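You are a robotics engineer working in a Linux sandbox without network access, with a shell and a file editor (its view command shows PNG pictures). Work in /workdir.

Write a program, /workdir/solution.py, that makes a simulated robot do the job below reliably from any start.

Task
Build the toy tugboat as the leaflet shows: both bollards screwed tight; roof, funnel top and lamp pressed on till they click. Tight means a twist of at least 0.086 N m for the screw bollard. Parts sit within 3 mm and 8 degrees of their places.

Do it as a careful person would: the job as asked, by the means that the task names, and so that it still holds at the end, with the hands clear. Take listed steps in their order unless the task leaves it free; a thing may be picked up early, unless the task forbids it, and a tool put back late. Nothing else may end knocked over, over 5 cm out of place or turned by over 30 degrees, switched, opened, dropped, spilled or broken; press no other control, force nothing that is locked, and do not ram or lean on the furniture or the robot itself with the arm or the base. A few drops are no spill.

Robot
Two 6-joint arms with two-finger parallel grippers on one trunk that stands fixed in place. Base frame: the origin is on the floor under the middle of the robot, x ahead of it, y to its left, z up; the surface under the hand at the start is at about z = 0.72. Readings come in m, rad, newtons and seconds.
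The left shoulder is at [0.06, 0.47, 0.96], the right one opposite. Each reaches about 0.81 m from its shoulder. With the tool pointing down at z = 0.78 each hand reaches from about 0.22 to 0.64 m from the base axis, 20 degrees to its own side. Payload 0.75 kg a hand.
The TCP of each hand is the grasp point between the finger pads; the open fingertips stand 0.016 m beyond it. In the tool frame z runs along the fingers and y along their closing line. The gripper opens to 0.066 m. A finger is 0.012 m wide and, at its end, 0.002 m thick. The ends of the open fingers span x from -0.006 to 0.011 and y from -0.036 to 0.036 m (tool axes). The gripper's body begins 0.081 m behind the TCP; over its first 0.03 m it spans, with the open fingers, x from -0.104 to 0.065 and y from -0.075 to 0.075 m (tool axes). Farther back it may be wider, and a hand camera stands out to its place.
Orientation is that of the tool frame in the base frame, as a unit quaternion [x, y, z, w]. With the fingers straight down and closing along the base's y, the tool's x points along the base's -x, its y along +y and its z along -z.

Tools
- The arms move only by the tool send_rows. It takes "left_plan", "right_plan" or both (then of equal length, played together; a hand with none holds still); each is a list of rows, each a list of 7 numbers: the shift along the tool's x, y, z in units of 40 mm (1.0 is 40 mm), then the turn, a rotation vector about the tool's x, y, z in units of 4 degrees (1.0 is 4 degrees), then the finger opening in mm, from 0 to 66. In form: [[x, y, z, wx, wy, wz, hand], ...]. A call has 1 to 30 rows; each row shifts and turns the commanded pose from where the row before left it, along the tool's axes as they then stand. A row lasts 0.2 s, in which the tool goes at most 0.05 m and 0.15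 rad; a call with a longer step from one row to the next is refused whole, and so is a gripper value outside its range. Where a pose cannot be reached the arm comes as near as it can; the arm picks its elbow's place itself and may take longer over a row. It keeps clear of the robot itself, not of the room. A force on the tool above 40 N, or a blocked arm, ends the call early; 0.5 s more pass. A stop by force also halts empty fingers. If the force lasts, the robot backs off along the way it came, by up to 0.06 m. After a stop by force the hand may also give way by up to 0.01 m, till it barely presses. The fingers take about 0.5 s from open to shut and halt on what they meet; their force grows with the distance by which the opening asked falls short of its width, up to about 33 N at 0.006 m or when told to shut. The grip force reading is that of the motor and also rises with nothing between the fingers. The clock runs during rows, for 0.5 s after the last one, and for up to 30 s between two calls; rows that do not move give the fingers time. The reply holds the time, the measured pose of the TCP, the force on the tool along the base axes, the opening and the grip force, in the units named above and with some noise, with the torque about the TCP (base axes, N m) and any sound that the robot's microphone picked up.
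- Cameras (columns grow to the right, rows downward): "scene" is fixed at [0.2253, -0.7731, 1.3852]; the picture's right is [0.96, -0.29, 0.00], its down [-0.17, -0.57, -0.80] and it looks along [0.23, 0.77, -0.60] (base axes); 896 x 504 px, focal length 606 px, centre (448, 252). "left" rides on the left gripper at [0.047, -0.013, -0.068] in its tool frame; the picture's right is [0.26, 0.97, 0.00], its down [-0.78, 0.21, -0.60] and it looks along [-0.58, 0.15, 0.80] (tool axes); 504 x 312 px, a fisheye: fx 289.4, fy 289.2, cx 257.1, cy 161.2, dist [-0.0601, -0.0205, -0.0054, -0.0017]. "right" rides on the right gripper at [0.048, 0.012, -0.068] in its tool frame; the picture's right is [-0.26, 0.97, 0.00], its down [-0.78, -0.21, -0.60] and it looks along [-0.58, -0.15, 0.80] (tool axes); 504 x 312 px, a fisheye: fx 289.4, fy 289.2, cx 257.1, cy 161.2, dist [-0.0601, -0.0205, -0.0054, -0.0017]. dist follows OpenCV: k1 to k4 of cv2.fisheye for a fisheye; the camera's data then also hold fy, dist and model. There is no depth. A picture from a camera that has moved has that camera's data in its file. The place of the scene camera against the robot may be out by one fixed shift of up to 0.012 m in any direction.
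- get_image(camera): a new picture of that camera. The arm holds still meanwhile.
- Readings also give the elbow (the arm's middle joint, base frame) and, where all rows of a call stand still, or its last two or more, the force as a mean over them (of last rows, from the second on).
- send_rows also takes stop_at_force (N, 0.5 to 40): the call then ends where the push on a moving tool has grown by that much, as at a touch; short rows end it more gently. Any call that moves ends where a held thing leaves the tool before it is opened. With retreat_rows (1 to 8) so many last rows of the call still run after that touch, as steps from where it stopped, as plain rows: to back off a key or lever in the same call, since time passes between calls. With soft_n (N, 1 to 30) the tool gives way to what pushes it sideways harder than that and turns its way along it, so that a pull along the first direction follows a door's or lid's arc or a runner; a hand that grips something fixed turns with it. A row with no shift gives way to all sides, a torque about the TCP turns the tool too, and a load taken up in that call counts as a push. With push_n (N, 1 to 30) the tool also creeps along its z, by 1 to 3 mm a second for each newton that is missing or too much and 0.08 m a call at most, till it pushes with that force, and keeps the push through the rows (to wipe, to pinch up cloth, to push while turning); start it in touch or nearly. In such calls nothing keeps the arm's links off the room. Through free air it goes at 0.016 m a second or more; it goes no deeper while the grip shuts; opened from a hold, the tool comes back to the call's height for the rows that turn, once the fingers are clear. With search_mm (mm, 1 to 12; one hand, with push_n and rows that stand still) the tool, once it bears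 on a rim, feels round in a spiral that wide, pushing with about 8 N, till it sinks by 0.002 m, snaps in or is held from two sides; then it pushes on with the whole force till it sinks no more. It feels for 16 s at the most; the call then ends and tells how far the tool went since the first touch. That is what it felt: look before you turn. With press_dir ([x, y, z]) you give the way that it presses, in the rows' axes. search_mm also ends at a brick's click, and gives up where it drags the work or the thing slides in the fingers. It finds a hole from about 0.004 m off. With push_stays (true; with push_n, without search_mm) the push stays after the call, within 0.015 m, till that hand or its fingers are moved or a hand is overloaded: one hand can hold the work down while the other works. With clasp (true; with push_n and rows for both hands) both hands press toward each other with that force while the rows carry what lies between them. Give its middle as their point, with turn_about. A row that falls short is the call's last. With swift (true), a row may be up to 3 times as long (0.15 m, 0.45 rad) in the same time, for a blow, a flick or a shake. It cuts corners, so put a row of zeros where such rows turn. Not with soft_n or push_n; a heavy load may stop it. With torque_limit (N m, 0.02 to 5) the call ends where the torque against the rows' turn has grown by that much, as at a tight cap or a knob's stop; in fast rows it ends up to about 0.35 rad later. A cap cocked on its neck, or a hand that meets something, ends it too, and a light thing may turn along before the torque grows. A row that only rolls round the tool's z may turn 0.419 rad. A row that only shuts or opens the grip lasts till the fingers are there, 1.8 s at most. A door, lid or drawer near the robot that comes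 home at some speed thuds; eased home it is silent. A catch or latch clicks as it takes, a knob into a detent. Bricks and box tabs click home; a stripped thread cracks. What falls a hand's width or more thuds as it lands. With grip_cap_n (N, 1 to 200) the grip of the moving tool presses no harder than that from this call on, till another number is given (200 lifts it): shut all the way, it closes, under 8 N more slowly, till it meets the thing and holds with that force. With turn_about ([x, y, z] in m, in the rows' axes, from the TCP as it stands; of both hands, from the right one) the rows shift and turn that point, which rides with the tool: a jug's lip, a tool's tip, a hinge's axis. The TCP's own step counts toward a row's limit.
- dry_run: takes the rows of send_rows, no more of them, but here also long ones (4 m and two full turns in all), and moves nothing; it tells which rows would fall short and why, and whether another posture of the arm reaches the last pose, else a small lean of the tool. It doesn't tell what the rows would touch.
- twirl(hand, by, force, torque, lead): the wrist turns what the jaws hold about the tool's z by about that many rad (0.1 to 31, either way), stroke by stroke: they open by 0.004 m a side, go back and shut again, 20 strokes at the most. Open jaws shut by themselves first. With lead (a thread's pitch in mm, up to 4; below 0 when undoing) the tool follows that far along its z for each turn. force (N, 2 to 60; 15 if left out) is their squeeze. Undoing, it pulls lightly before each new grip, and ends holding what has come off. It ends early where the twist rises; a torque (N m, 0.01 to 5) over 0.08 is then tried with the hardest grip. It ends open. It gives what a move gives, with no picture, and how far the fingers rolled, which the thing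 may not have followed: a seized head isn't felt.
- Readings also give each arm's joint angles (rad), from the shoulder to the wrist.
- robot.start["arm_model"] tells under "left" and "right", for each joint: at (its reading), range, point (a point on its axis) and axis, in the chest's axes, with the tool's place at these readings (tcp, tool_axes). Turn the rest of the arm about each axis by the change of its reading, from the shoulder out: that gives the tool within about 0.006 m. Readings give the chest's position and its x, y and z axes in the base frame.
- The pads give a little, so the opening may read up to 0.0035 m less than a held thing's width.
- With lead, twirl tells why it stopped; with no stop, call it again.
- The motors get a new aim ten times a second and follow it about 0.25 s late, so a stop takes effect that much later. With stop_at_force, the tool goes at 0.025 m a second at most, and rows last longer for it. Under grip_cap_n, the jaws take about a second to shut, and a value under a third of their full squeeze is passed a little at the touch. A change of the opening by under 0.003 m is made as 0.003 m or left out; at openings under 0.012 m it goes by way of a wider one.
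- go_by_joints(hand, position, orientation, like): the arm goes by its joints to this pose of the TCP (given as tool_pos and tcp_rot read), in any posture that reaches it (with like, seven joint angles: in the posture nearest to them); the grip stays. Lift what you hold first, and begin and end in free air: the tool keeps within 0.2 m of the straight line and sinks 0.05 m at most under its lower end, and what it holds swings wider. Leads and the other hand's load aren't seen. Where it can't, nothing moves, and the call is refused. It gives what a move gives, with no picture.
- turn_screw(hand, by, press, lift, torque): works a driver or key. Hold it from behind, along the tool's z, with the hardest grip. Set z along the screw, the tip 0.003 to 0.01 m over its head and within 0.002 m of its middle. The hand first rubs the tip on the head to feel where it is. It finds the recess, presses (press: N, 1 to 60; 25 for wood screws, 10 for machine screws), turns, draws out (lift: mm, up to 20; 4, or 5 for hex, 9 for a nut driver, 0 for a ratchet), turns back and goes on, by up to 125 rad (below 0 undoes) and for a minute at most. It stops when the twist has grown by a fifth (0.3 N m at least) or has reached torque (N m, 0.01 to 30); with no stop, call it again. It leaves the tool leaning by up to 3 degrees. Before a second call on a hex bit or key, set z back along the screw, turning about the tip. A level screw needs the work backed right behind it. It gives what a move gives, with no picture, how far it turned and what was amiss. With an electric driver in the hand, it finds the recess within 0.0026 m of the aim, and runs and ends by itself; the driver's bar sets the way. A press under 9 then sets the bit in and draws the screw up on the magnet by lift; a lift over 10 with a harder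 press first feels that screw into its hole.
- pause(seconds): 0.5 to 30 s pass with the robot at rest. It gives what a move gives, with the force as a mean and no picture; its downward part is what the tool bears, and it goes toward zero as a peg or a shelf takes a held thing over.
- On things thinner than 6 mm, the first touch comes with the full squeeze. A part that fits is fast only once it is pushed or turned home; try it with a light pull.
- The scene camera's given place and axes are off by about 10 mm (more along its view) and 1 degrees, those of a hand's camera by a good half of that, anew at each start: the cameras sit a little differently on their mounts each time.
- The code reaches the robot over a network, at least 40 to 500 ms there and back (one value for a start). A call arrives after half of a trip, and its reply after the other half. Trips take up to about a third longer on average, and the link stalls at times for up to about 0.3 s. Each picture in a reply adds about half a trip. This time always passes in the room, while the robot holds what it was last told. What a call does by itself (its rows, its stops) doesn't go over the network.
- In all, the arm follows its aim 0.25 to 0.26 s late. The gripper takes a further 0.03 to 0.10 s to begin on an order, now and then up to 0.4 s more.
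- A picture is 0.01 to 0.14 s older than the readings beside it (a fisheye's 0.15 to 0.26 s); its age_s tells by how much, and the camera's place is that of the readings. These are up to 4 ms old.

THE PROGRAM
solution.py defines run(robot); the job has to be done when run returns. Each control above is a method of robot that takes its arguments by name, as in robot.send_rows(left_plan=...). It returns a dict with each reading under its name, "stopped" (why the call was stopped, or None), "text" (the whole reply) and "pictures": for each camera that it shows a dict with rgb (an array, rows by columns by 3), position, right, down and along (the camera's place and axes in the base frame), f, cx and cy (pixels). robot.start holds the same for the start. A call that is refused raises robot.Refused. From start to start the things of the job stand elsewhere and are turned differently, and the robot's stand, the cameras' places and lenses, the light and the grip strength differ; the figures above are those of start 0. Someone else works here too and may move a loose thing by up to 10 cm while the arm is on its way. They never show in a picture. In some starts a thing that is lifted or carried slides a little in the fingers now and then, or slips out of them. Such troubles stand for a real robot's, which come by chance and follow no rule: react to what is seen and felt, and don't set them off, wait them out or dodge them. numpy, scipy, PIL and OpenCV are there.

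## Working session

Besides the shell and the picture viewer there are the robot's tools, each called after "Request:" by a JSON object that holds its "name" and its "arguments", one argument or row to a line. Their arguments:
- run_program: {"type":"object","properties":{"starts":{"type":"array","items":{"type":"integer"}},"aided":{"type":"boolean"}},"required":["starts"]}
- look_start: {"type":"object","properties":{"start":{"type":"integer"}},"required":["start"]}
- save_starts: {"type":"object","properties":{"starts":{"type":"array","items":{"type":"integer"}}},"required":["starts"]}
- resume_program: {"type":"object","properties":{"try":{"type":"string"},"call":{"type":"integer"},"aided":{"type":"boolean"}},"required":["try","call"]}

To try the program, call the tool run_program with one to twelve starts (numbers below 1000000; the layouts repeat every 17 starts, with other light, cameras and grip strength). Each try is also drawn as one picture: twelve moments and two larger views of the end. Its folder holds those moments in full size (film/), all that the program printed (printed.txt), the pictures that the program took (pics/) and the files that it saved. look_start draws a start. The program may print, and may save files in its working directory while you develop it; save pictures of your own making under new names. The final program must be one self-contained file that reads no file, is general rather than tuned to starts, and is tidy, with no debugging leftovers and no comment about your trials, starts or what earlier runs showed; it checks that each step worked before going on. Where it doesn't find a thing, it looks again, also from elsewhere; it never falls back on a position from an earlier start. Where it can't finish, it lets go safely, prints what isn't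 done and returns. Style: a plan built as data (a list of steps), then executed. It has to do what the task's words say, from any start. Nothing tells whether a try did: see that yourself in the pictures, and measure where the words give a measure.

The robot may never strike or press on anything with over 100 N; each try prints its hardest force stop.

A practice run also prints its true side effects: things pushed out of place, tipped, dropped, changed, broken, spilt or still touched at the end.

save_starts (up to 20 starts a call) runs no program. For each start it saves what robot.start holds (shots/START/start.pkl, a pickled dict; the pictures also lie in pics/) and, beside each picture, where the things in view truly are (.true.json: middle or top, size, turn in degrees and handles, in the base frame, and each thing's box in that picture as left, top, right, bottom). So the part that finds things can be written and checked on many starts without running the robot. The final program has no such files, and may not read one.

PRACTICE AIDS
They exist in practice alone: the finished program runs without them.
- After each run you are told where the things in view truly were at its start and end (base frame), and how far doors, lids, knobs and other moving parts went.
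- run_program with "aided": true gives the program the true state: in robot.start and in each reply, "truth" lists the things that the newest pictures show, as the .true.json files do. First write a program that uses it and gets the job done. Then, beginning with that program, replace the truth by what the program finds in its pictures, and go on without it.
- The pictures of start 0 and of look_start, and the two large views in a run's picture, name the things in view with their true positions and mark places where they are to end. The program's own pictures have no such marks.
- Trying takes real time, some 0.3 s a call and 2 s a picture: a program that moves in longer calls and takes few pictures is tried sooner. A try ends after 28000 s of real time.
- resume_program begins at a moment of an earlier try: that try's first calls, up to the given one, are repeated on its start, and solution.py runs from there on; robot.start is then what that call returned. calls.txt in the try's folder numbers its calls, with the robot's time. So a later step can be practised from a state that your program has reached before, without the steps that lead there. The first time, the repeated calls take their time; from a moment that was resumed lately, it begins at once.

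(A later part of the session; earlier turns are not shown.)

```bash
cd /workdir; cat dev/geo.py dev/vis.py
```

```text
import cv2
import numpy as np
from scipy.spatial.transform import Rotation

# ---------------------------------------------------------------- rigid motions

MM = 0.001
UP = np.array([0.0, 0.0, 1.0])


def rot_x(a):
    c, s = np.cos(a), np.sin(a)
    return np.array([[1, 0, 0], [0, c, -s], [0, s, c]])


def rot_y(a):
    c, s = np.cos(a), np.sin(a)
    return np.array([[c, 0, s], [0, 1, 0], [-s, 0, c]])


def rot_z(a):
    c, s = np.cos(a), np.sin(a)
    return np.array([[c, -s, 0], [s, c, 0], [0, 0, 1]])


def rot_of(vector):
    return cv2.Rodrigues(np.asarray(vector, float))[0]


def vector_of(rot):
    skew = np.array([rot[2, 1] - rot[1, 2], rot[0, 2] - rot[2, 0], rot[1, 0] - rot[0, 1]]) / 2
    sine, cosine = np.linalg.norm(skew), (np.trace(rot) - 1) / 2
    if cosine < -0.9:
        return Rotation.from_matrix(rot).as_rotvec()
    return skew * (np.arctan2(sine, cosine) / sine if sine > 1e-12 else 1.0)


def frame(position=(0, 0, 0), rot=None):
    pose = np.eye(4)
    pose[:3, 3] = position
    if rot is not None:
        pose[:3, :3] = rot
    return pose


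def inverse(pose):
    return frame(-pose[:3, :3].T @ pose[:3, 3], pose[:3, :3].T)


def carry(pose, points):
    return np.asarray(points) @ pose[:3, :3].T + pose[:3, 3]


def nudge(step):
    """The pose of a shift (first three numbers) and a turn (last three)."""
    return frame(step[:3], rot_of(step[3:6]))


def step_of(pose):
    return np.concatenate([pose[:3, 3], vector_of(pose[:3, :3])])


def shifted(pose, by):
    return frame(pose[:3, 3] + by, pose[:3, :3])


def unit(vectors):
    vectors = np.asarray(vectors, float)
    return vectors / np.maximum(np.linalg.norm(vectors, axis=-1, keepdims=True), 1e-12)


def wrap(angle, period=2 * np.pi):
    return (angle + period / 2) % period - period / 2


def heading(pose):
    return np.arctan2(pose[1, 0], pose[0, 0])


def lean(pose):
    return np.arccos(np.clip(pose[2, 2], -1, 1))


def cross(a, b):
    return np.stack([a[..., 1] * b[..., 2] - a[..., 2] * b[..., 1], a[..., 2] * b[..., 0] - a[..., 0] * b[..., 2],
                     a[..., 0] * b[..., 1] - a[..., 1] * b[..., 0]], -1)


# ---------------------------------------------------------------- shapes

class Shape:
    """A rigid body made of coloured four-cornered faces; it is built in millimetres."""

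    def __init__(self):
        self.vertices, self.quads, self.colours, self.smooth, self.marks = [], [], [], [], []

    def loft(self, rings, colours, caps=(True, True), smooth=False):
        """Skin a sequence of counter-clockwise rings of points, given from the bottom up."""
        count, base = len(rings[0]), len(self.vertices)
        if not isinstance(colours, list):
            colours = [colours] * max(len(rings) - 1, 1)
        for ring in rings:
            self.vertices.extend(ring)
        for k in range(len(rings) - 1):
            low, high = base + k * count, base + (k + 1) * count
            for i in range(count):
                j = (i + 1) % count
                self._face([low + i, low + j, high + j, high + i], colours[k], smooth)
        if caps[0]:
            self._fan([base + i for i in range(count)][::-1], colours[0])
        if caps[1]:
            self._fan([base + (len(rings) - 1) * count + i for i in range(count)], colours[-1])
        return self

    def _face(self, quad, colour, smooth=False):
        self.quads.append(quad)
        self.colours.append(colour)
        self.smooth.append(smooth)

    def _fan(self, loop, colour):
        for i in range(1, len(loop) - 1, 2):
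            self._face([loop[0], loop[i], loop[i + 1], loop[min(i + 2, len(loop) - 1)]], colour)

    def prism(self, outline, low, high, colour, at=None):
        rings = [np.column_stack([outline, np.full(len(outline), z)]) for z in (low, high)]
        return self.loft(rings if at is None else [carry(at, ring) for ring in rings], colour)

    def box(self, x, y, z, colour, at=None):
        return self.prism([(x[0], y[0]), (x[1], y[0]), (x[1], y[1]), (x[0], y[1])], z[0], z[1], colour, at)

    def turned(self, profile, colours, at=None, caps=(True, True), sides=24, smooth=False):
        """A body of revolution about z, from (radius, height) pairs."""
        angles = np.arange(sides) * 2 * np.pi / sides
        grow = 1 + (np.pi / sides) ** 2 / 3
        rings = [np.column_stack([r * grow * np.cos(angles), r * grow * np.sin(angles), np.full(sides, z)])
                 for r, z in profile]
        return self.loft(rings if at is None else [carry(at, ring) for ring in rings], colours, caps, smooth)

    def tube(self, inner, outer, low, high, colour, at=None):
        profile = [(inner, low), (outer, low), (outer, high), (inner, high), (inner, low)]
        return self.turned(profile, colour, at, caps=(False, False))

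    def patch(self, outline, at, colour):
        """A flat print on the plane z = 0 of the frame `at`."""
        return self.loft([carry(at, np.column_stack([outline, np.full(len(outline), 0.03)]))], colour, (False, True))

    def done(self):
        self.vertices = np.array(self.vertices, float) * MM
        self.quads, self.smooth = np.array(self.quads), np.array(self.smooth)
        self.colours = np.array([PAINTS[c] for c in self.colours], np.float32)
        corners = self.vertices[self.quads]
        self.normals = unit(cross(corners[:, 2] - corners[:, 0], corners[:, 3] - corners[:, 1]))
        self.low, self.high = self.vertices.min(0), self.vertices.max(0)
        self.middle = (self.low + self.high) / 2
        self.radius = np.linalg.norm(self.vertices - self.middle, axis=1).max()
        twin = np.unique(np.round(self.vertices, 7), axis=0, return_index=True, return_inverse=True)
        same = twin[1][twin[2].ravel()]
        faces_at = {}
        for face, quad in enumerate(same[self.quads]):
            for a, b in zip(quad, np.roll(quad, -1)):
                if a != b:
                    faces_at.setdefault((min(a, b), max(a, b)), []).append(face)
        self.edges = np.array(list(faces_at))
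        self.beside = np.array([(faces[0], faces[-1]) for faces in faces_at.values()])
        a, b = self.beside.T
        bent = (self.normals[a] * self.normals[b]).sum(1) < np.cos(np.radians(28))
        self.sharp = (a == b) | (bent & ~(self.smooth[a] & self.smooth[b])) | (self.colours[a] != self.colours[b]).any(1)
        return self

    def cast(self, eye, rays):
        """Distance and face of the first hit of each ray from `eye` (inf and -1 for none)."""
        depth, which = np.full(len(rays), np.inf), np.full(len(rays), -1)
        towards = self.middle - eye
        along = rays @ towards
        near = np.flatnonzero((towards @ towards - np.maximum(along, 0) ** 2) < self.radius ** 2 * 1.01)
        corners = self.vertices[self.quads] - eye
        offset = (corners[:, 0] * self.normals).sum(1)
        front = np.flatnonzero(offset < 0)
        if not len(near) or not len(front):
            return depth, which
        corners = corners[front]
        walls = unit(cross(np.roll(corners, -1, 1), corners)).astype(np.float32).transpose(1, 2, 0)
        for start in range(0, len(near), 4000):
            chunk = near[start:start + 4000]
            some = rays[chunk].astype(np.float32)
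            inside = some @ walls[0] >= -1e-6
            for wall in walls[1:]:
                inside &= some @ wall >= -1e-6
            ray, face = np.nonzero(inside)
            ray, face = chunk[ray], front[face]
            reach = offset[face] / np.minimum((rays[ray] * self.normals[face]).sum(1), -1e-9)
            order = np.argsort(-reach)
            depth[ray[order]], which[ray[order]] = reach[order], face[order]
        return depth, which

    def outline(self, eye, spacing):
        """Points on the creases and contours that face `eye`, `spacing` radians apart, as (edge, fraction)."""
        front = ((eye - self.vertices[self.quads[:, 0]]) * self.normals).sum(1) > 0
        a, b = front[self.beside.T]
        shown = np.flatnonzero((self.sharp & (a | b)) | (a != b))
        ends = self.vertices[self.edges[shown]] - eye
        span = np.linalg.norm(unit(ends[:, 0]) - unit(ends[:, 1]), axis=1) / spacing
        total = np.cumsum(span)
        marks = np.arange(0.5, total[-1], 1.0) if len(total) else np.zeros(0)
        index = np.searchsorted(total, marks)
        return shown[index], 1 - (total[index] - marks) / np.maximum(span[index], 1e-9)

    def on_edges(self, edge, fraction):
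        a, b = self.vertices[self.edges[edge, 0]], self.vertices[self.edges[edge, 1]]
        return a + (b - a) * fraction[:, None], unit(b - a)


PAINTS = {
    "red": (175, 45, 48), "tan": (205, 175, 120), "white": (215, 210, 205), "blue": (62, 105, 180),
    "yellow": (220, 180, 40), "black": (52, 50, 52), "steel": (125, 125, 130), "brown": (110, 72, 48),
    "orange": (225, 115, 45), "amber": (235, 160, 65), "green": (75, 150, 60), "teal": (68, 108, 108),
    "glass": (40, 75, 95), "table": (200, 196, 192), "finger": (36, 35, 35), "hoop": (35, 35, 35),
    "hole": (45, 55, 55), "brass": (170, 135, 55),
}
from geo import *
# ---------------------------------------------------------------- pictures

class Picture:
    """One picture of a hand camera with its fisheye lens."""

    def __init__(self, data):
        self.rgb = data["rgb"].astype(np.float32)
        self.soft = cv2.GaussianBlur(self.rgb, (0, 0), 0.6)
        self.size = np.array(self.rgb.shape[1::-1])
        self.focal = np.array([data["f"], data["fy"]])
        self.centre = np.array([data["cx"], data["cy"]])
        self.dist = np.array(data["dist"])
        self.given = frame(data["position"], Rotation.from_matrix(
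            np.column_stack([data["right"], data["down"], data["along"]])).as_matrix())
        self.angles = np.linspace(0, 1.35, 600)
        self.bent = self._bend(self.angles)

    def _bend(self, angle):
        k, square = self.dist, angle * angle
        return angle * (1 + square * (k[0] + square * (k[1] + square * (k[2] + square * k[3]))))

    def project(self, points):
        """Pixels of points given in the camera's frame."""
        off_axis = np.maximum(np.hypot(points[..., 0], points[..., 1]), 1e-9)
        angle = np.arctan2(off_axis, points[..., 2])
        bent = np.where(angle < 1.3, self._bend(np.minimum(angle, 1.3)), angle)
        return self.centre + self.focal * points[..., :2] * (bent / off_axis)[..., None]

    def rays(self, pixels):
        flat = (np.asarray(pixels, float) - self.centre) / self.focal
        bent = np.maximum(np.linalg.norm(flat, axis=-1), 1e-9)
        angle = np.interp(bent, self.bent, self.angles)
        return np.concatenate([flat * (np.sin(angle) / bent)[..., None], np.cos(angle)[..., None]], -1)

    def holds(self, pixels, margin=2.0):
        framed = ((pixels >= margin) & (pixels <= self.size - 1 - margin)).all(-1)
        return framed & (np.linalg.norm((pixels - self.centre) / self.focal, axis=-1) < 0.93)

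    def colours(self, pixels):
        pixels = np.asarray(pixels, np.float32)
        flat = pixels.reshape(-1, 2)
        padded = np.zeros((-(-len(flat) // 256) * 256 + 256, 2), np.float32)
        padded[:len(flat)] = flat
        found = cv2.remap(self.soft, padded.reshape(-1, 256, 2), None, cv2.INTER_CUBIC, borderMode=cv2.BORDER_REPLICATE)
        return found.reshape(-1, 3)[:len(flat)].reshape(pixels.shape[:-1] + (3,))


def render(camera, bodies, rays):
    """Depth, body index and shaded colour that a camera would see along its rays; bodies are (shape, pose)."""
    depth, owner = np.full(len(rays), np.inf), np.full(len(rays), -1)
    colour = np.tile(np.array(PAINTS["table"], np.float32), (len(rays), 1))
    for index, (shape, pose) in enumerate(bodies):
        local = inverse(pose) @ camera
        reach, face = shape.cast(local[:3, 3], rays @ local[:3, :3].T)
        nearer = np.flatnonzero(reach < depth)
        upward = shape.normals[face[nearer]] @ pose[2, :3]
        depth[nearer], owner[nearer] = reach[nearer], index
        colour[nearer] = shape.colours[face[nearer]] * (0.72 + 0.28 * upward)[:, None]
    return depth, owner, colour


class Edges:
    """Points on the visible edges of one body in one picture, and where the picture shows them."""

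    def __init__(self, **fields):
        self.__dict__.update(fields)

    def only(self, keep):
        return Edges(**{k: v[keep] if isinstance(v, np.ndarray) else v for k, v in self.__dict__.items()})


def expected_edges(picture, camera, bodies, wanted, spacing=4.0, guard=None):
    """For each wanted body, its edges that should show, with the colour step expected across them."""
    found = []
    for index in wanted:
        shape, pose = bodies[index]
        local = inverse(camera) @ pose
        edge, fraction = shape.outline(inverse(local)[:3, 3], spacing / picture.focal[0])
        points, tangents = shape.on_edges(edge, fraction)
        seen = carry(local, points)
        pixels = picture.project(seen)
        along = unit(picture.project(carry(local, points + tangents * 1e-4)) - pixels)
        edges = Edges(body=index, edge=edge, fraction=fraction, points=points, pixels=pixels,
                      normals=along[:, ::-1] * (1, -1), depth=np.linalg.norm(seen, axis=1))
        keep = picture.holds(pixels, 3.0) & (seen[:, 2] > 0)
        if guard is not None:
            cell = np.clip(np.round(pixels).astype(int), 0, picture.size - 1)
            keep &= ~guard[cell[:, 1], cell[:, 0]]
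        found.append(edges.only(keep))
    if not found:
        return []
    probes = np.concatenate([e.pixels[:, None] + e.normals[:, None] * np.array([-1.3, -0.25, 0.25, 1.3])[:, None]
                             for e in found])
    depth, owner, colour = render(camera, bodies, picture.rays(probes.reshape(-1, 2)))
    depth, owner, colour = depth.reshape(-1, 4), owner.reshape(-1, 4), colour.reshape(-1, 4, 3)
    start = 0
    for k, edges in enumerate(found):
        part = slice(start, start + len(edges.depth))
        start = part.stop
        beyond, mine = depth[part] - edges.depth[:, None], owner[part] == edges.body
        slack = 0.0008 + 0.012 * edges.depth[:, None]
        touching = (mine & (np.abs(beyond) < 2 * slack))[:, 1:3].any(1)
        open_view = (beyond[:, 1:3].max(1) > -0.5 * slack[:, 0]) & ((beyond > -slack) | mine).all(1)
        gap = np.clip(np.minimum(beyond[:, 2], 1) - np.minimum(beyond[:, 1], 1), -0.008, 0.008) / 0.008
        gap = np.where(np.abs(gap) > 0.3, gap, 0)[:, None]
        before, after = colour[part, 0] * (1 + 0.2 * np.minimum(gap, 0)), colour[part, 3] * (1 - 0.2 * np.maximum(gap, 0))
        edges.step, edges.border = after - before, mine[:, 0] != mine[:, 3]
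        plain = (np.abs(colour[part, 0] - colour[part, 1]).max(1) < 25) & (np.abs(colour[part, 2] - colour[part, 3]).max(1) < 25)
        edges.plain = plain
        found[k] = edges.only(touching & open_view & (np.linalg.norm(edges.step, axis=1) > 14))
    return found


def match_edges(picture, edges, reach):
    """Search across each expected edge for the colour step that suits it best."""
    steps = np.arange(-reach - 1.0, reach + 1.01, 0.5)
    lines = edges.pixels[:, None] + edges.normals[:, None] * steps[:, None]
    side = edges.normals[:, None, ::-1] * (1, -1)
    profile = (picture.colours(lines - side) + picture.colours(lines) + picture.colours(lines + side)) / 3
    slope = profile[:, 2:] - profile[:, :-2]
    steps = steps[1:-1]
    way = unit(edges.step)[:, None]
    rise = (slope * way).sum(2)
    stray = np.linalg.norm(slope - rise[..., None] * way, axis=2)
    peak = np.zeros_like(rise, bool)
    peak[:, 1:-1] = (rise[:, 1:-1] >= rise[:, :-2]) & (rise[:, 1:-1] > rise[:, 2:])
    due = np.linalg.norm(edges.step, axis=1)[:, None] * 0.3
    merit = np.minimum(rise - 0.5 * stray, due + 0.2 * rise) * np.exp(-0.5 * (steps / (0.8 * reach)) ** 2)
    merit = np.where(peak & picture.holds(lines[:, 1:-1], 1.0), merit, -1)
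    best = np.clip(merit.argmax(1), 1, len(steps) - 2)
    row = np.arange(len(best))
    low, top, high = rise[row, best - 1], rise[row, best], rise[row, best + 1]
    offset = steps[best] + 0.25 * np.clip((low - high) / np.minimum(low - 2 * top + high, -1e-6), -1, 1)
    edges.offset = offset
    edges.target = edges.pixels + edges.normals * offset[:, None]
    edges.weight = np.where((merit[row, best] > 0) & (top > np.maximum(2.0, 0.2 * due[:, 0])), top ** 2 / (top ** 2 + 64), 0)
    edges.weight *= np.where(edges.plain, 1, 0.4)
    return edges


def edge_terms(picture, local, edges, scale):
    """Residuals in pixels, their derivatives by a small motion of the body in its own frame, and robust weights."""
    seen = carry(local, edges.points)
    pixels = picture.project(seen)
    miss = ((pixels - edges.target) * edges.normals).sum(1)
    slope = np.stack([((picture.project(seen + 1e-6 * axis) - pixels) * edges.normals).sum(1) / 1e-6
                      for axis in local[:3, :3].T], 1)
    weight = edges.weight / (1 + (miss / scale) ** 2) ** 2
    return miss, np.hstack([slope, cross(edges.points, slope)]), weight
```

```bash
cd /workdir; cat dev/pm.py dev/params.json dev/draw.py dev/t4.py dev/load.py mont.py solution.py
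```

```text
from geo import *
class D(dict):
    __getattr__=dict.__getitem__
def mirror(half): return np.array([(x,-y) for x,y in half]+[(x,y) for x,y in half[::-1]])
def ring3(o,z): return np.column_stack([o,np.full(len(o),z)])
def disc(r,n=20): a=np.arange(n)*2*np.pi/n; return np.column_stack([r*np.cos(a),r*np.sin(a)])
def at(x=0,y=0,z=0,rot=None): return frame((x,y,z),rot)
def side(k,d,along=0,z=0):
    """frame on a vertical wall whose normal has heading k*90 deg"""
    return frame(rot=rot_z(k*np.pi/2))@frame((d,along,z),np.array([[0,0,1.],[1,0,0],[0,1,0]]))
def inset(o,d):
    o=np.asarray(o,float); t=unit(np.roll(o,-1,0)-o); n=np.c_[-t[:,1],t[:,0]]; m=np.roll(n,1,0)
    return o+d*(n+m)/(1+(n*m).sum(1))[:,None]
P={}
B={}
def model(**kw):
    def deco(f): P[f.__name__]=D(kw); B[f.__name__]=f; return f
    return deco
def boat(p): return mirror([(p.x0,p.y0),(p.x1,p.w),(p.x2,p.w),(p.x3,p.y3),(p.x4,p.y4),(p.x5,p.y5),(p.x7,p.y7)])
@model(x0=-135,y0=46,x1=-121,w=58,x2=25,x3=58,y3=54,x4=86,y4=45,x5=109,y5=32,x7=135,y7=4,t=4,ha=-110,hb=105,hr=4.5,pa=-49,pb=43,pw=23,ph=19,gx=-80,gy=35,gr=6.5,gh=16,cx=70,cy=28,ci=11,co=13.5,ch=10)
def deck(p):
    s=Shape().prism(boat(p),0,p.t,'tan').box((p.pa,p.pb),(-p.pw,p.pw),(p.t,p.ph),'tan')
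    for x in (p.ha,p.hb): s.patch(disc(p.hr),at(x,0,p.t),'hole')
    for k in (-1,1):
        s.turned([(p.gr,p.t),(p.gr,p.gh)],'tan',at(p.gx,k*p.gy))
        s.tube(p.ci,p.co,p.t,p.ch,'tan',at(p.cx,k*p.cy))
    return s
@model(x0=-135,y0=46,x1=-121,w=58,x2=25,x3=58,y3=54,x4=86,y4=45,x5=109,y5=32,x7=135,y7=4,h=45,wall=3,fl=18,flare=2,bx=0.9,by=0.85,ha=-110,hb=105,pr=6,ph=44,sr=4,sh=62,st=65,str=2,ka=-42.5,kb=20,ki=15.5,ko=18,kh=22,
       fy=28,fw=3,f0=-178,fz0=28,fz1=38,fb=-171,fc=-161,fd=-154,fh=48)
def hull(p):
    o=boat(p); s=Shape()
    s.loft([ring3(o*(p.bx,p.by),0),ring3(o,p.h),ring3(inset(o,p.wall),p.h),ring3(inset(o,p.wall+p.flare),p.fl)],'red')
    for x in (p.ha,p.hb):
        s.turned([(p.pr,p.fl),(p.pr,p.ph)],'red',at(x))
        s.turned([(p.sr,p.ph),(p.sr,p.sh),(p.str,p.st)],'white',at(x))
    sq=np.array([(-1,-1),(1,-1),(1,1),(-1,1.)])
    for x in (p.ka,p.kb):
        s.loft([ring3(sq*r+(x,0),z) for r,z in ((p.ko,p.fl),(p.ko,p.kh),(p.ki,p.kh),(p.ki,p.fl))],'red',(False,False))
    for k in (-1,1):
        y=(k*p.fy-p.fw,k*p.fy+p.fw)
        s.box((p.f0,p.x0+5),y,(p.fz0,p.fz1),'red').box((p.f0,p.fb),y,(p.fz1,p.fh),'red').box((p.fc,p.fd),y,(p.fz1,p.fh),'red')
    return s
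@model(a=340,b=170,t=3)
def board(p): return Shape().box((-p.a,p.a),(-p.b,p.b),(-p.t,0),'teal')
@model(a=14,h=20)
def weight(p): return Shape().box((-p.a,p.a),(-p.a,p.a),(0,p.h),'steel')
@model(i=6.5,o=15,h=14)
def red(p): return Shape().tube(p.i,p.o,0,p.h,'red')
@model(i=6.5,o=15,h=14)
def white(p): return Shape().tube(p.i,p.o,0,p.h,'white')
@model(r=10,h=28,a=6,b=8,c=20,d=22)
def barrel(p): return Shape().turned([(p.r,z) for z in (0,p.a,p.b,p.c,p.d,p.h)],['brown','hoop','brown','hoop','brown'])
@model(i=7.4,o=16,h=10.6,c=3)
def life(p):
    pr=[]
    for k,(x,z) in enumerate(((p.o-p.c,p.c),(p.o-p.c,p.h-p.c),(p.i+p.c,p.h-p.c),(p.i+p.c,p.c))):
        pr+=[(x+p.c*np.sin(a),z-p.c*np.cos(a)) for a in (k+np.array([0,0.5,1]))*np.pi/2]
    return Shape().turned(pr+pr[:1],'orange',caps=(False,False),smooth=True)
@model(r0=8,z0=6,r2=13,z2=19)
def bollard(p): return Shape().turned([(p.r0,0),(p.r0,p.z0),(p.r2,p.z0),(p.r2,p.z2),(p.r2-4,p.z2+1.2),(2,20)],'black')
@model(a=50,b=28,z1=12,h=36,px=-25,pr=5.5,ph=80,tr=4,th=87,qa=8,qb=42,qw=20,qh=42,wz=24,wr=5,w0=-33,wd=22)
def cabin(p):
    o=np.array([(-p.a,-p.b),(p.a,-p.b),(p.a,p.b),(-p.a,p.b)])
    s=Shape().loft([ring3(o,z) for z in (0,p.z1,p.h)],['blue','white'])
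    s.box((p.qa,p.qb),(-p.qw,p.qw),(p.h,p.qh),'white')
    s.turned([(p.pr,p.h),(p.pr,p.ph),(p.tr,p.ph),(p.tr,p.th-1.5),(p.tr-1.5,p.th)],'white',at(p.px))
    for k in (1,3):
        for i in range(4): s.patch(disc(p.wr),side(k,p.b,(p.w0+i*p.wd)*(k-2),p.wz),'glass')
    return s
@model(a=21,b=24,h=32,ta=18.5,tb=21.5,th=36,z0=16,z1=27,a0=2,a1=17,b0=2,b1=20)
def house(p):
    s=Shape().box((-p.a,p.a),(-p.b,p.b),(0,p.h),'yellow').box((-p.ta,p.ta),(-p.tb,p.tb),(p.h,p.th),'yellow')
    for k in range(4):
        d,u,v=(p.a,p.b0,p.b1) if k%2==0 else (p.b,p.a0,p.a1)
        for x0,x1 in ((u,v),(-v,-u)): s.patch([(x0,p.z0),(x1,p.z0),(x1,p.z1),(x0,p.z1)],side(k,d),'glass')
    return s
@model(a=23,b=26,h=10,x=0,i=7.5,o=10.5,t=22)
def roof(p): return Shape().box((-p.a,p.a),(-p.b,p.b),(0,p.h),'blue').tube(p.i,p.o,p.h,p.t,'blue',at(p.x))
@model(r=16,h=17,i=13,d=13)
def cap(p): return Shape().turned([(p.r,0),(p.r,p.h),(p.i,p.h),(p.i,p.d)],'black')
@model(r0=7,z0=24,r1=4,z1=56,r2=2.7,z2=66)
def mast(p): return Shape().turned([(p.r0,0),(p.r0,p.z0),(p.r1,p.z0),(p.r1,p.z1),(p.r2,p.z1),(p.r2,p.z2-1.5),(p.r2-1.2,p.z2)],'white')
@model(i=4.7,o=7,h=18,tip=32,w=0.8,z0=2,z1=17,zt=10)
def pennant(p):
    return Shape().tube(p.i,p.o,0,p.h,'green').prism([(p.o-0.5,p.z0),(p.tip,p.zt),(p.o-0.5,p.z1)],-p.w,p.w,'green',at(rot=rot_x(np.pi/2)))
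@model(r=7,h=9,R=7,c=12,top=19,i=3)
def lamp(p):
    prof=[(p.r,0),(p.r,p.h),(p.R,p.h+0.01)]+[(p.R*np.cos(a),p.c+(p.top-p.c)*np.sin(a)) for a in np.linspace(0,1.4,6)]
    s=Shape().turned(prof[:2],'orange').turned(prof[2:],'amber',smooth=True)
    return s
@model(r=23,w=23,t=2.5,ar=3,al=33,bt=1,br=23)
def wheel(p):
    s=Shape(); ax=rot_x(np.pi/2)
    a=(np.arange(8)+0.5)*np.pi/4; o=np.c_[np.cos(a),np.sin(a)]*p.r/np.cos(np.pi/8)
    s.prism(o,-p.w,-p.w+p.t,'yellow',at(rot=ax)).prism(o,p.w-p.t,p.w,'yellow',at(rot=ax))
    s.turned([(p.ar,-p.al),(p.ar,-p.w)],'white',at(rot=ax)).turned([(p.ar,p.w),(p.ar,p.al)],'white',at(rot=ax))
    for k in range(4): s.box((-p.br,p.br),(-p.w+p.t,p.w-p.t),(-p.bt,p.bt),'yellow',at(rot=rot_y((k+0.5)*np.pi/4)))
    return s
import json,os
def load(fn='/workdir/dev/params.json'):
    if os.path.exists(fn):
        for k,v in json.load(open(fn)).items():
            if k in P: P[k].update({a:b for a,b in v.items() if a in P[k]})
def save(fn='/workdir/dev/params.json'): json.dump(P,open(fn,'w'))
def shape(n): return B[n](P[n]).done()
{"deck": {"x0": -135.09676705257982, "y0": 48.187192944436745, "x1": -119.15922112072121, "w": 57.71328953804398, "x2": 27.939204461209034, "x3": 64.80405366382222, "y3": 53.12056547017035, "x4": 95.0558250320802, "y4": 43.044422136610926, "x5": 120.03060321963943, "y5": 26.049931479670818, "x7": 135.05478061023084, "y7": 7.01384616030693, "t": 5.859197813493336, "ha": -108.94653490606963, "hb": 104.99239187478935, "hr": 4.556096268251634, "pa": -44.99432268511558, "pb": 45.32733719774577, "pw": 23.121756357541177, "ph": 18.512540960717946, "gx": -75.76382233156545, "gy": 35.16809294190693, "gr": 6.866837166897726, "gh": 17.008518608920358, "cx": 71.08857027952527, "cy": 28.966657296855757, "ci": 10.46177142639203,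 "co": 13.45253611134713, "ch": 12.326544325358695}, "hull": {"x0": -135.28452396468194, "y0": 48.142956439999075, "x1": -116.97050444310331, "w": 57.332687300990784, "x2": 26.77677017748629, "x3": 63.07451757252535, "y3": 52.94718800010285, "x4": 93.19479365623842, "y4": 43.093217061994046, "x5": 118.16300117514302, "y5": 26.504082004559955, "x7": 133.54978888998434, "y7": 7.407289306899978, "h": 43.39471381042882, "wall": 4.241317147201982, "fl": 18.18512550551632, "flare": 2.8771467947477785, "bx": 0.8942615039397315, "by": 0.7864923479629327, "ha": -109.50109937155374, "hb": 104.02783819647054, "pr": 6.9297320615707845, "ph": 43.876624011074824, "sr": 4.003341671120676, "sh": 62.00131096007325, "st": 63.91048806163309, "str": 3.023881215683696, "ka": -45.578250722138954, "kb": 19.281439889778085, "ki": 14.815191697208117, "ko": 17.665245842731444, "kh": 22.642381359284478, "fy": 27.561473449894578, "fw": 3.879968006505557, "f0": -177.4457666300193, "fz0": 21.980186184869538, "fz1": 32.09220599041261, "fb": -169.8522549034139, "fc": -161.31671407015335, "fd": -153.84797672433834, "fh": 42.300683482435595}, "board": {"a": 349.19670343720634, "b": 179.14015920464087, "t": 7.599631850637358}, "weight": {"a": 13.840636025322391, "h": 19.238244814731814}, "red": {"i": 6.493575638170277, "o": 14.773639168318775, "h": 13.574905325120694}, "white": {"i": 6.513326217226762, "o": 14.882280012897425, "h": 13.482082844922719}, "barrel": {"r": 9.711466824982526, "h": 27.518644226369975, "a": 6.945362057001109, "b": 9.562057625608391, "c": 17.206209085563238, "d": 19.593026625249017}, "life": {"i": 8.011317835655026, "o": 16.027701609444048, "h": 11.504651495987215, "c": 3.2449104225011287}, "bollard": {"r0": 8.532751802027992, "z0": 7.450148287020129, "r2": 12.571455742162685, "z2":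 17.827776360942863}, "cabin": {"a": 49.851243866540266, "b": 27.831626023097257, "z1": 14.370441821672534, "h": 35.33932808042756, "px": -26.129863940293674, "pr": 5.751989890020769, "ph": 77.61253533679952, "tr": 4.513821131047285, "th": 86.78044520032947, "qa": 10.83815055134678, "qb": 43.10104402299747, "qw": 19.085635349116515, "qh": 42.480105878504254, "wz": 24.84566328362022, "wr": 5.871132986881082, "w0": -33.91954479994537, "wd": 22.609641982951334}, "house": {"a": 20.978568998401794, "b": 23.904384594347096, "h": 30.108557386617257, "ta": 18.408321393906945, "tb": 21.346771060477707, "th": 35.412569923303955, "z0": 15.882918796465331, "z1": 27.958266680949695, "a0": 1.6842794758594861, "a1": 16.831226653706377, "b0": 1.9428882438103712, "b1": 19.233878995737506}, "roof": {"a": 22.80174085310203, "b": 25.747841853848684, "h": 10.585671299427592, "x": 0.00848436902244737, "i": 7.309325624129719, "o": 10.58873689377906, "t": 22.27191164413861}, "cap": {"r": 15.771624455669484, "h": 16.58391472562085, "i": 12.48599716003434, "d": 12.362334139044144}, "mast": {"r0": 7.008462191993641, "z0": 26.043671231073827, "r1": 3.64146828311515, "z1": 57.1702493205271, "r2": 2.234916779038206, "z2": 66.74482376793537}, "pennant": {"i": 4.150501346977999, "o": 6.984933102058735, "h": 17.62766005618628, "tip": 31.720084354617633, "w": 1.0195775530899793, "z0": 0.2587561268161184, "z1": 17.99967341680189, "zt": 9.220423538937892}, "lamp": {"r": 7.08132226130619, "h": 8.734352083081635, "R": 7.268755994709353, "c": 13.12671461996689, "top": 20.379457565242955, "i": 3.0}, "wheel": {"r": 23.115664788981118, "w": 22.581000012673154, "t": 3.183068516480768, "ar": 3.494865941226685, "al": 32.81109819545552, "bt": 1.0299367192050581, "br": 24.513803227427417}}from vis import *
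def overlay(pic,camera,bodies,wanted=None,scale=2,reach=None,spacing=2.0,guard=None):
    im=cv2.resize(np.ascontiguousarray(np.clip(pic.rgb,0,255).astype(np.uint8)[:,:,::-1]),None,fx=scale,fy=scale,interpolation=cv2.INTER_CUBIC)
    if wanted is None: wanted=range(len(bodies))
    for e in expected_edges(pic,camera,bodies,wanted,spacing,guard):
        if reach: match_edges(pic,e,reach)
        for i,p in enumerate(e.pixels):
            q=((p+0.5)*scale-0.5)
            col=(0,255,0)
            if reach: col=(0,0,255) if e.weight[i]==0 else (0,255,0) if abs(e.offset[i])<0.7 else (255,0,255)
            x,y=int(round(q[0])),int(round(q[1]))
            im[y,x]=col
            if scale>=3: im[y:y+2,x:x+2]=col
    return im
def synth(pic,camera,bodies):
    u,v=np.meshgrid(np.arange(pic.size[0]),np.arange(pic.size[1]))
    d,o,c=render(camera,bodies,pic.rays(np.c_[u.ravel(),v.ravel()]))
    return np.clip(c,0,255).reshape(pic.size[1],pic.size[0],3).astype(np.uint8)[:,:,::-1]
def ortho(pic,camera,T,xr,yr,res):
    """view of plane z=0 of frame T; image right = +x, up = +y"""
    xs=np.arange(xr[0],xr[1],res); ys=np.arange(yr[1],yr[0],-res)
    X,Y=np.meshgrid(xs,ys); P=np.stack([X,Y,0*X],-1)
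    px=pic.project(carry(inverse(camera)@T,P)).astype(np.float32)
    return cv2.remap(np.clip(pic.rgb,0,255).astype(np.uint8)[:,:,::-1].copy(),px,None,cv2.INTER_CUBIC)
def grid(im,xr,yr,res,step=0.01):
    im=im.copy()
    for x in np.arange(np.ceil(xr[0]/step)*step,xr[1],step):
        u=int(round((x-xr[0])/res)); cv2.putText(im,str(int(round(x*1000))),(u-10,12),0,0.35,(0,255,255),1)
        for y in np.arange(np.ceil(yr[0]/step)*step,yr[1],step):
            v=int(round((yr[1]-y)/res)); cv2.drawMarker(im,(u,v),(255,255,0),cv2.MARKER_CROSS,3)
    for y in np.arange(np.ceil(yr[0]/step)*step,yr[1],step):
        cv2.putText(im,str(int(round(y*1000))),(0,int(round((yr[1]-y)/res))+4),0,0.35,(0,255,255),1)
    return im
from ba2 import *
from scipy.optimize import least_squares
D,W=state(); bundle(D,W,world16(),(3,2,2),verbose=False); store(D,W); print(pm.P['life'],pm.P['bollard']); print([(n,T[:3,3].round(4),np.degrees(heading(T)).round(2)) for n,T in W[:3]], step_of(W[16][1]))
def chain(h,q):
    """joint axes and points + tool pose"""
    A=rot_z(q[0]); ax=[A[:,2]]; pt=[kin.SH[h]]*2
    A=A@rot_y(q[1]); ax.append(A[:,1]); e=kin.SH[h]+A@[0.06,0,0.3]; pt.append(e)
    A=A@rot_y(q[2]-np.pi/2); ax.append(A[:,1]); w=e+A@[0.3,0,0]; pt+=[w]*3
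    A=A@rot_x(q[3]); ax.append(A[:,0]); A=A@rot_y(q[4]); ax.append(A[:,1]); A=A@rot_x(q[5]); ax.append(A[:,0])
    R=A@kin.TOOL
    return np.array(ax),np.array(pt),frame(w+R[:,2]*0.1998,R)
for h in ('right','left'):
    DD=[p for p in D if p.hand==h and p.quality>0.55]
    M=np.mean([step_of(inverse(chain(h,p.q)[2])@p.given) for p in DD],0); print(h,len(DD),M.round(5)); M=nudge(M)
    def grav(q):
        ax,pt,T=chain(h,q)
        c=[(pt[1]+pt[2])/2,(pt[2]+pt[3])/2,carry(T,[0,0,-0.11])]; m=[0.8,0.7,0.9]
        tau=np.zeros(6)
        for j in range(6):
            for k in range(3):
                if j<=k+1 or k==2: tau[j]+=ax[j]@np.cross(c[k]-pt[j],[0,0,-9.81*m[k]])
        return tau
    for name in ('mount','off','off+sag','off+sag+sign','off+sag+base','all'):
        def model(x,p):
            T0=p.given@inverse(M); ax,pt,_=chain(h,p.q); dq=np.zeros(6); tau=grav(p.q)
            if name!='mount': dq=dq+x[6:12]
            if 'sag' in name or name=='all': dq=dq+x[12:18]*tau
            if 'sign' in name or name=='all': dq=dq+x[18:24]*np.tanh(tau/0.05)
            if name=='all': dq=dq+x[30:36]*p.q
            T=T0
            for j in range(5,-1,-1): T=frame(pt[j])@frame(rot=rot_of(ax[j]*dq[j]))@frame(-pt[j])@T
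            if 'base' in name or name=='all': T=frame(kin.SH[h])@nudge(x[24:30])@frame(-kin.SH[h])@T
            return T@M@nudge(x[:6])
        tip=inverse(M)
        def res(x): return np.array([step_of(inverse(p.cam@tip)@model(x,p)@tip) for p in DD])*([1000]*3+[200]*3)
        s=least_squares(lambda x:np.r_[res(x).ravel(),x*10],np.zeros(36),loss='soft_l1',x_scale=0.01)
        r=res(s.x)/([1]*3+[200/57.3]*3)
        print(name,'rms',r.std(0).round(2),'\n   mount',(s.x[:6]*([1000]*3+[57.3]*3)).round(2),'off',np.degrees(s.x[6:12]).round(2),'sag',np.degrees(s.x[12:18]).round(2),'sign',np.degrees(s.x[18:24]).round(2),'base',(s.x[24:30]*([1000]*3+[57.3]*3)).round(2),'gain',(s.x[30:]*100).round(2))
import pickle,numpy as np
def pics(run):
    L=pickle.load(open(f'/workdir/runs/{run}/log.pkl','rb'))
    return [(e[1],e[2],e[3],e[4]['pictures'][e[1]]) for e in L if e[0]=='pic']
import cv2,numpy as np,sys
def mont(ims,out,cols=2,scale=1.8,rot=False,labels=None):
    L=[]
    for i,im in enumerate(ims):
        if isinstance(im,str): im=cv2.imread(im)
        if rot: im=im[::-1,::-1]
        im=cv2.resize(np.ascontiguousarray(im),None,fx=scale,fy=scale,interpolation=cv2.INTER_CUBIC)
        if labels: cv2.putText(im,str(labels[i]),(4,16),0,0.55,(0,255,255),1,cv2.LINE_AA)
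        L.append(im)
    h=max(i.shape[0] for i in L); w=max(i.shape[1] for i in L)
    L=[np.pad(i,((0,h-i.shape[0]),(0,w-i.shape[1]),(0,0))) for i in L]
    while len(L)%cols: L.append(L[0]*0)
    cv2.imwrite(out,np.vstack([np.hstack(L[k:k+cols]) for k in range(0,len(L),cols)]))
if __name__=='__main__':
    import os
    mont(sys.argv[4:],sys.argv[1],int(sys.argv[2]),float(sys.argv[3]),labels=[os.path.basename(p) for p in sys.argv[4:]])
import sys; sys.path.insert(0,'/workdir/dev')
from ex import *
def run(robot):
    e=Ex(robot); rad=np.radians
    e.go('right',[0.42,-0.45,0.86],tool_rot(0,0)); e.go('left',[0.36,0.55,0.95],tool_rot(rad(60),0))
    for h in ('right','left'):
        for g in (66,55,45,35,25,15,8,0,66):
            e.by(h,[0,0,0],g=g,hold=2); e.pic(h,'finger')
    az=rad(52)
    e.go('right',[0.33,-0.13,0.93],tool_rot(az,rad(45)))
    for yaw,g in ((-52,66),(-7,66),(38,66),(83,66),(-97,66),(-142,66),(-187,66),(-142,0),(-52,0)):
        e.go('left',[0.39,-0.0,0.92],tool_rot(rad(yaw),0),g=g,hold=2); e.pic('right','other'); e.pic('scene','other')
    e.go('left',[0.3,0.4,1.0],DOWN,g=66)
    e.go('right',[0.51,-0.02,0.87],tool_rot(rad(45),rad(20)),hold=2)
    for ax in range(3):
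        for d in [0.5]*8+[-0.5]*14+[1]*8:
            v=np.zeros(3); v[ax]=d; e.by('right',v,tag='step')
    e.go('right',[0.45,-0.40,0.87],tool_rot(rad(10),0),g=0)
    e.go('right',[0.45,-0.40,0.77],hold=2); e.say('right','above')
    e.go('right',[0.45,-0.40,0.73],step=0.004,stop_at_force=4); e.say('right','touch')
    e.cmd['right']=pose(e.last,'right')
    for k in range(2): e.by('right',[0,0,0],hold=2); e.say('right','still')
    for k in range(10): e.by('right',[0,0,-2],hold=2); e.say('right','press'); e.pic('right','press')
    for k in range(6): e.by('right',[0,0,5],hold=2); e.say('right','lift')
    e.dump()
```

```bash
cd /workdir; cat dev/ba.py dev/ba2.py dev/zoom.py dev/t3.py; ls runs/005_start16 runs/005_start16/pics | head -100; ls start0 start0/pics
```

```text
from load import *; from draw import *; import sys; sys.path.insert(0,'..'); from mont import mont
import pm, kin, time
def planar(x,y,yaw,z=0.728): return frame((x,y,z),rot_z(np.radians(yaw)))
def world16():
    W=[('board',planar(0.45,0.04,-90)),('hull',planar(0.51,0.023,-90)),('deck',planar(0.355,0.035,-89)),
     ('weight',planar(0.61,0.374,-38)),('weight',planar(0.455,0.238,-154)),('cabin',planar(0.575,-0.23,-88)),('house',planar(0.485,-0.17,-88)),
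     ('red',planar(0.609,-0.025,0)),('white',planar(0.394,-0.168,0)),('red',planar(0.405,-0.217,0)),('mast',planar(0.325,-0.192,0)),('pennant',planar(0.328-0.0125,-0.238,0)),
     ('life',planar(0.33,0.345,0)),('life',planar(0.336,0.213,0)),('barrel',planar(0.449,0.319,0)),('barrel',planar(0.408,0.306,0)),
     ('wheel',planar(0.582,0.265,27,0.751)),('bollard',planar(0.52,0.378,0)),('bollard',planar(0.378,0.242,0)),('roof',planar(0.485,-0.26,-89)),('cap',planar(0.294,-0.146,0)),
     ('lamp',frame((0.404,-0.265-0.0095,0.735),rot_z(np.radians(-172))@rot_x(np.pi/2)))]
    return [list(w) for w in W]
def dataset():
    D=[]
    for run,h in (('004_start16','right'),('003_start16','left')):
        ps=[p for p in pics(run) if p[0]==h]
        dark=np.percentile(np.array([p[3]['rgb'].max(2) for p in ps]),85,axis=0)<75
        guard=cv2.dilate(dark.astype(np.uint8),np.ones((9,9),np.uint8))>0
        for p in ps:
            pic=Picture(p[3]); pic.guard=guard; pic.hand=h; pic.tag=p[1]; pic.q=kin.from_reading(h,p[2][h+'_joint angles']); pic.cam=pic.given.copy(); pic.reading=p[2]; D.append(pic)
    return D
def fitcam(pic,bodies,reaches,wanted=None,prior=(0.01,0.06)):
    c0=pic.cam.copy(); q=0
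    for reach in reaches:
        E=[match_edges(pic,e,reach) for e in expected_edges(pic,pic.cam,bodies,wanted or range(len(bodies)),5,pic.guard) if len(e.depth)]
        if not E: return 0
        e=Edges(points=np.concatenate([carry(bodies[e.body][1],e.points) for e in E]),**{k:np.concatenate([getattr(e,k) for e in E]) for k in ('target','normals','weight')})
        for sc in (1,0.7,0.5,0.35):
            ee=Edges(**e.__dict__); ee.points=carry(inverse(pic.cam),e.points)
            m,J,w=edge_terms(pic,np.eye(4),ee,max(0.8,reach*sc))
            W=np.diag([prior[0]**-2]*3+[prior[1]**-2]*3)*max(1,reach**2/4)
            pic.cam=pic.cam@nudge(np.linalg.solve(W+J.T@(J*w[:,None]),J.T@(w*m)-W@step_of(inverse(c0)@pic.cam)))
        q=((np.abs(m)<1)*e.weight).sum()/len(m)
    return q
if __name__=='__main__':
    D=dataset(); W=world16(); S={n:pm.shape(n) for n in pm.B}
    bodies=[(S[n],T) for n,T in W]
    t=time.time()
    for i,pic in enumerate(D):
        pic.quality=fitcam(pic,bodies,(28,20,12,8,5,3),list(range(1,len(W))))
        print(i,pic.tag,round(pic.quality,2),(step_of(inverse(pic.given)@pic.cam)*([1000]*3+[57.3]*3)).round(1),end=' | ' if i%2==0 else '\n')
    print(time.time()-t)
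    pickle.dump([(p.cam,p.quality) for p in D],open('cams0.pkl','wb'))
    mont([overlay(D[i],D[i].cam,bodies,spacing=1.5,guard=D[i].guard) for i in (25,42,53,33,80,83)],'../v/a.png',2,0.9)
from ba import *
import sys
def freedom(n,T):
    """local twist basis (6,k)"""
    Rt=T[:3,:3].T; cols=[np.r_[Rt[:,0],0,0,0],np.r_[Rt[:,1],0,0,0]]
    if n in('board','hull','deck','weight','cabin','house','pennant','wheel','roof','lamp'): cols.append(np.r_[0,0,0,Rt[:,2]])
    if n=='wheel': cols+= [np.r_[0,0,0,0,1,0],np.r_[Rt[:,2],0,0,0]]
    if n=='lamp': cols+=[np.r_[Rt[:,2],0,0,0]]
    return np.array(cols,float).T
def bundle(D,W,W0,reaches,fixed=(),verbose=True,only=None):
  for reach in reaches:
    S={n:pm.shape(n) for n in pm.B}
    dV={}; idx={}; N=6*len(D)
    bidx=[]
    for n,T in W: k=freedom(n,T).shape[1]; bidx.append(np.arange(N,N+k)); N+=k
    for n in pm.B:
        ks=[k for k in pm.P[n] if (n,k) not in fixed and n not in fixed]
        d=[]
        for k in ks:
            p=pm.D(pm.P[n]); p[k]+=0.01; d.append((np.array(pm.B[n](p).vertices)*MM-S[n].vertices)/0.01)
        dV[n]=(ks,np.array(d).reshape(len(ks),len(S[n].vertices),3)); idx[n]=np.arange(N,N+len(ks)); N+=len(ks)
    bodies=[(S[n],T) for n,T in W]
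    H=np.zeros((N,N)); g=np.zeros(N); stat={}
    for i,pic in enumerate(D):
        want=[j for j in range(len(W)) if not(pic.hand=='right' and j==13)]
        tot=[0,1e-9]
        for e in expected_edges(pic,pic.cam,bodies,want,3,pic.guard):
            if len(e.depth)==0: continue
            match_edges(pic,e,reach); n,T=W[e.body]
            local=inverse(pic.cam)@T
            m,J,w=edge_terms(pic,local,e,max(0.6,reach*0.35))
            gc=J[:,:3]@local[:3,:3].T
            Jc=-np.hstack([gc,cross(carry(local,e.points),gc)])
            ed=S[n].edges[e.edge]; dP=dV[n][1][:,ed[:,0]]*(1-e.fraction)[:,None]+dV[n][1][:,ed[:,1]]*e.fraction[:,None]
            Jall=np.hstack([Jc,J@freedom(n,T),np.einsum('kni,ni->nk',dP,J[:,:3])])
            ii=np.r_[6*i:6*i+6,bidx[e.body],idx[n]]
            H[np.ix_(ii,ii)]+=Jall.T@(Jall*w[:,None]); g[ii]+=Jall.T@(w*m)
            s=stat.setdefault(n,[0,0,[]]); good=((np.abs(m)<0.7)&(e.weight>0)).sum(); s[0]+=good; s[1]+=len(m); s[2]+=list(np.abs(m[e.weight>0])); tot[0]+=good; tot[1]+=len(m)
        pic.quality=tot[0]/tot[1]
        H[6*i:6*i+6,6*i:6*i+6]+=np.diag([1e5]*3+[3e3]*3)
    for j,(n,T) in enumerate(W):
        k=len(bidx[j]); H[bidx[j],bidx[j]]+=1e5
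        if n in('deck','weight','cabin','house','red','white','mast','barrel','wheel','roof','cap','bollard'):
            H[bidx[j][:2],bidx[j][:2]]+=3e7; g[bidx[j][:2]]+=3e7*(T[:2,3]-W0[j][1][:2,3])
    for n in idx: H[idx[n],idx[n]]+=3.0*np.array([1e4 if k in('bx','by') else 1 for k in dV[n][0]])
    x=-np.linalg.solve(H,g)*1.3
    for i,pic in enumerate(D): pic.cam=pic.cam@nudge(x[6*i:6*i+6])
    for j,w in enumerate(W): w[1]=w[1]@nudge(freedom(*w)@x[bidx[j]])
    for n in idx:
        for k,v in zip(dV[n][0],x[idx[n]]): pm.P[n][k]+=float(v)
    if verbose: print(reach,' '.join(f'{n}:{s[0]/s[1]:.2f}/{np.median(s[2]):.2f}' for n,s in stat.items()),flush=True)
def state():
    D=dataset(); del D[54]; pm.load()
    cams,W=pickle.load(open('state.pkl','rb'))
    for p,c in zip(D,cams): p.cam=c
    return D,W
def store(D,W): pickle.dump(([p.cam for p in D],W),open('state.pkl','wb')); pm.save()
def show():
    for n,p in pm.P.items(): print(n,' '.join(f'{k}={v:.2f}' for k,v in p.items()))
if __name__=='__main__':
    D=dataset(); W=world16()
    for p,(c,q) in zip(D,pickle.load(open('cams0.pkl','rb'))): p.cam=c
    del D[54]
    bundle(D,W,world16(),(12,12,8,8,6,6,4,4))
    S={n:pm.shape(n) for n in pm.B}; bodies=[(S[n],T) for n,T in W]
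    for p in D:
        if p.quality<0.4:
            c=p.cam; near=[o for o in D if o.hand==p.hand and o.quality>0.5]
            p.cam=p.given@nudge(np.median([step_of(inverse(o.given)@o.cam) for o in near],0)); q=fitcam(p,bodies,(16,12,8,5,3)); print(p.tag,round(p.quality,2),round(q,2))
    bundle(D,W,world16(),(4,3,3,2,2,2))
    store(D,W); show()
from ba2 import *
def zooms(D,W,items,out,cols=6,size=310,reach=None,both=True):
    S={n:pm.shape(n) for n in pm.B}; bodies=[(S[n],T) for n,T in W]; ims=[]
    for j,pt,rad,count in items:
        T=W[j][1]; X=carry(T,np.array(pt)*MM); c=[]
        for p in D:
            Xc=carry(inverse(p.cam),X); u=p.project(Xc)
            if Xc[2]>0 and p.holds(u,30) and not p.guard[int(u[1]),int(u[0])]:
                d=np.linalg.norm(Xc); el=(p.cam[2,3]-X[2])/d; c.append((d,el,p,u))
        c.sort(key=lambda a:a[0]); c=[a for a in c if a[0]<c[0][0]*1.6]; c.sort(key=lambda a:a[1])
        for k in np.linspace(0,len(c)-1,count).round().astype(int):
            d,el,p,u=c[k]; w=int(rad*MM/d*289); sc=max(2,int(round(size/2/w)))
            im=overlay(p,p.cam,bodies,[j],sc,reach,2.0,p.guard)
            im=np.pad(im,((w*sc,w*sc),(w*sc,w*sc),(0,0))); x,y=int(u[0])*sc,int(u[1])*sc
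            ims.append(cv2.resize(im[y:y+2*w*sc,x:x+2*w*sc][::-1,::-1],(size,size),interpolation=cv2.INTER_AREA))
    mont(ims,out,cols,1)
if __name__=='__main__':
    D,W=state(); W[11][1]=planar(0.328+0.0125,-0.238,180)
    bundle(D,W,world16(),(5,4,3,2,2)); store(D,W); show()
    zooms(D,W,[(11,(8,0,9),26,3),(12,(0,0,5),20,3),(18,(0,0,10),18,3),(14,(0,0,14),20,2),(21,(0,0,10),14,1),(6,(0,0,18),40,3),(19,(0,0,10),38,3),(10,(0,0,33),38,2),(5,(-26,0,65),30,2),(16,(0,0,0),40,2),(1,(-160,28,35),26,3),(1,(-110,0,52),20,3)],'../v/a.png')
from t2 import *
from scipy.optimize import least_squares
class Pin(Picture):
    def __init__(s,d):
        d=dict(d); d['fy']=d['f']; d['dist']=[0,0,0,0]; Picture.__init__(s,d)
    def project(s,P): return s.centre+s.focal*P[...,:2]/np.maximum(P[...,2:],1e-6)
    def rays(s,px):
        f=(np.asarray(px,float)-s.centre)/s.focal; return unit(np.concatenate([f,np.ones(f.shape[:-1]+(1,))],-1))
    def holds(s,px,margin=2): return ((px>=margin)&(px<=s.size-1-margin)).all(-1)
S=simple()
def scene(s):
    d=pickle.load(open(f'../shots/{s}/start.pkl','rb')); pic=Pin(d['pictures']['scene'])
    T=json.load(open(f'../shots/{s}/pics/000_scene.true.json'))['things']
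    TT=[t for t in T if 'box' in t and max(t['size'])<0.05]
    X=np.array([t['centre'] for t in TT]); U=np.array([[(t['box'][0]+t['box'][2])/2,(t['box'][1]+t['box'][3])/2] for t in TT])
    r=least_squares(lambda x:np.r_[(pic.project(carry(inverse(pic.given@nudge(x)),X))-U).ravel(),x[:3]/0.01,x[3:]/0.02],np.zeros(6),loss='soft_l1')
    cam=pic.given@nudge(r.x)
    B=[(S[N[t['name']]],frame(t['centre'][:2]+[0.728],rot_z(np.radians(t['yaw'])))) for t in T if t['name'] in N]
    for reach in (3,2,2):
        H=np.diag([1e4]*3+[2500]*3); b=np.zeros(6)
        for e in expected_edges(pic,cam,B,range(len(B)),2):
            if len(e.depth)==0: continue
            match_edges(pic,e,reach); e.points=carry(B[e.body][1],e.points)
            m,J,w=edge_terms(pic,inverse(cam),e,1.0); H=H+J.T@(J*w[:,None]); b+=J.T@(w*m)
        cam=inverse(inverse(cam)@nudge(-np.linalg.solve(H,b)))
    deck=[t for t in T if t['name']=='toy tug deck'][0]
    return pic,cam,deck
if __name__=='__main__':
    ims=[]
    for s,z,dx in [(5,0.732,0),(16,0.732,0),(16,0.766,0.16),(9,0.766,0.16)]:
        pic,cam,deck=scene(s)
        T=frame([deck['centre'][0]+dx,deck['centre'][1],z],rot_z(np.radians(-89 if dx==0 else -90)))
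        xr,yr=(-0.19,0.16),(-0.08,0.08)
        ims.append(grid(ortho(pic,cam,T,xr,yr,0.00035),xr,yr,0.00035))
    mont(ims,'../v/a.png',2,0.95)
runs/005_start16:
calls.txt
film
film.png
log.pkl
pics
printed.txt
solution.py

runs/005_start16/pics:
000_left.json
000_left.png
000_right.json
000_right.png
000_scene.json
000_scene.png
005_right.json
005_right.png
008_right.json
008_right.png
010_right.json
010_right.png
013_right.json
013_right.png
015_right.json
015_right.png
017_right.json
017_right.png
020_right.json
020_right.png
022_right.json
022_right.png
024_right.json
024_right.png
027_left.json
027_left.png
029_left.json
029_left.png
031_left.json
031_left.png
034_left.json
034_left.png
036_left.json
036_left.png
038_left.json
038_left.png
041_left.json
041_left.png
043_left.json
043_left.png
045_left.json
045_left.png
051_right.json
051_right.png
052_scene.json
052_scene.png
054_right.json
054_right.png
055_scene.json
055_scene.png
057_right.json
057_right.png
058_scene.json
058_scene.png
060_right.json
060_right.png
061_scene.json
061_scene.png
064_right.json
064_right.png
065_scene.json
065_scene.png
067_right.json
067_right.png
068_scene.json
068_scene.png
070_right.json
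070_right.png
071_scene.json
071_scene.png
073_right.json
073_right.png
074_scene.json
074_scene.png
076_right.json
076_right.png
077_scene.json
077_scene.png
190_right.json
190_right.png
193_right.json
193_right.png
195_right.json
195_right.png
197_right.json
197_right.png
199_right.json
199_right.png
201_right.json
201_right.png
start0:
pics

start0/pics:
000_left.json
000_left.png
000_right.json
000_right.png
000_scene.json
000_scene.png
```

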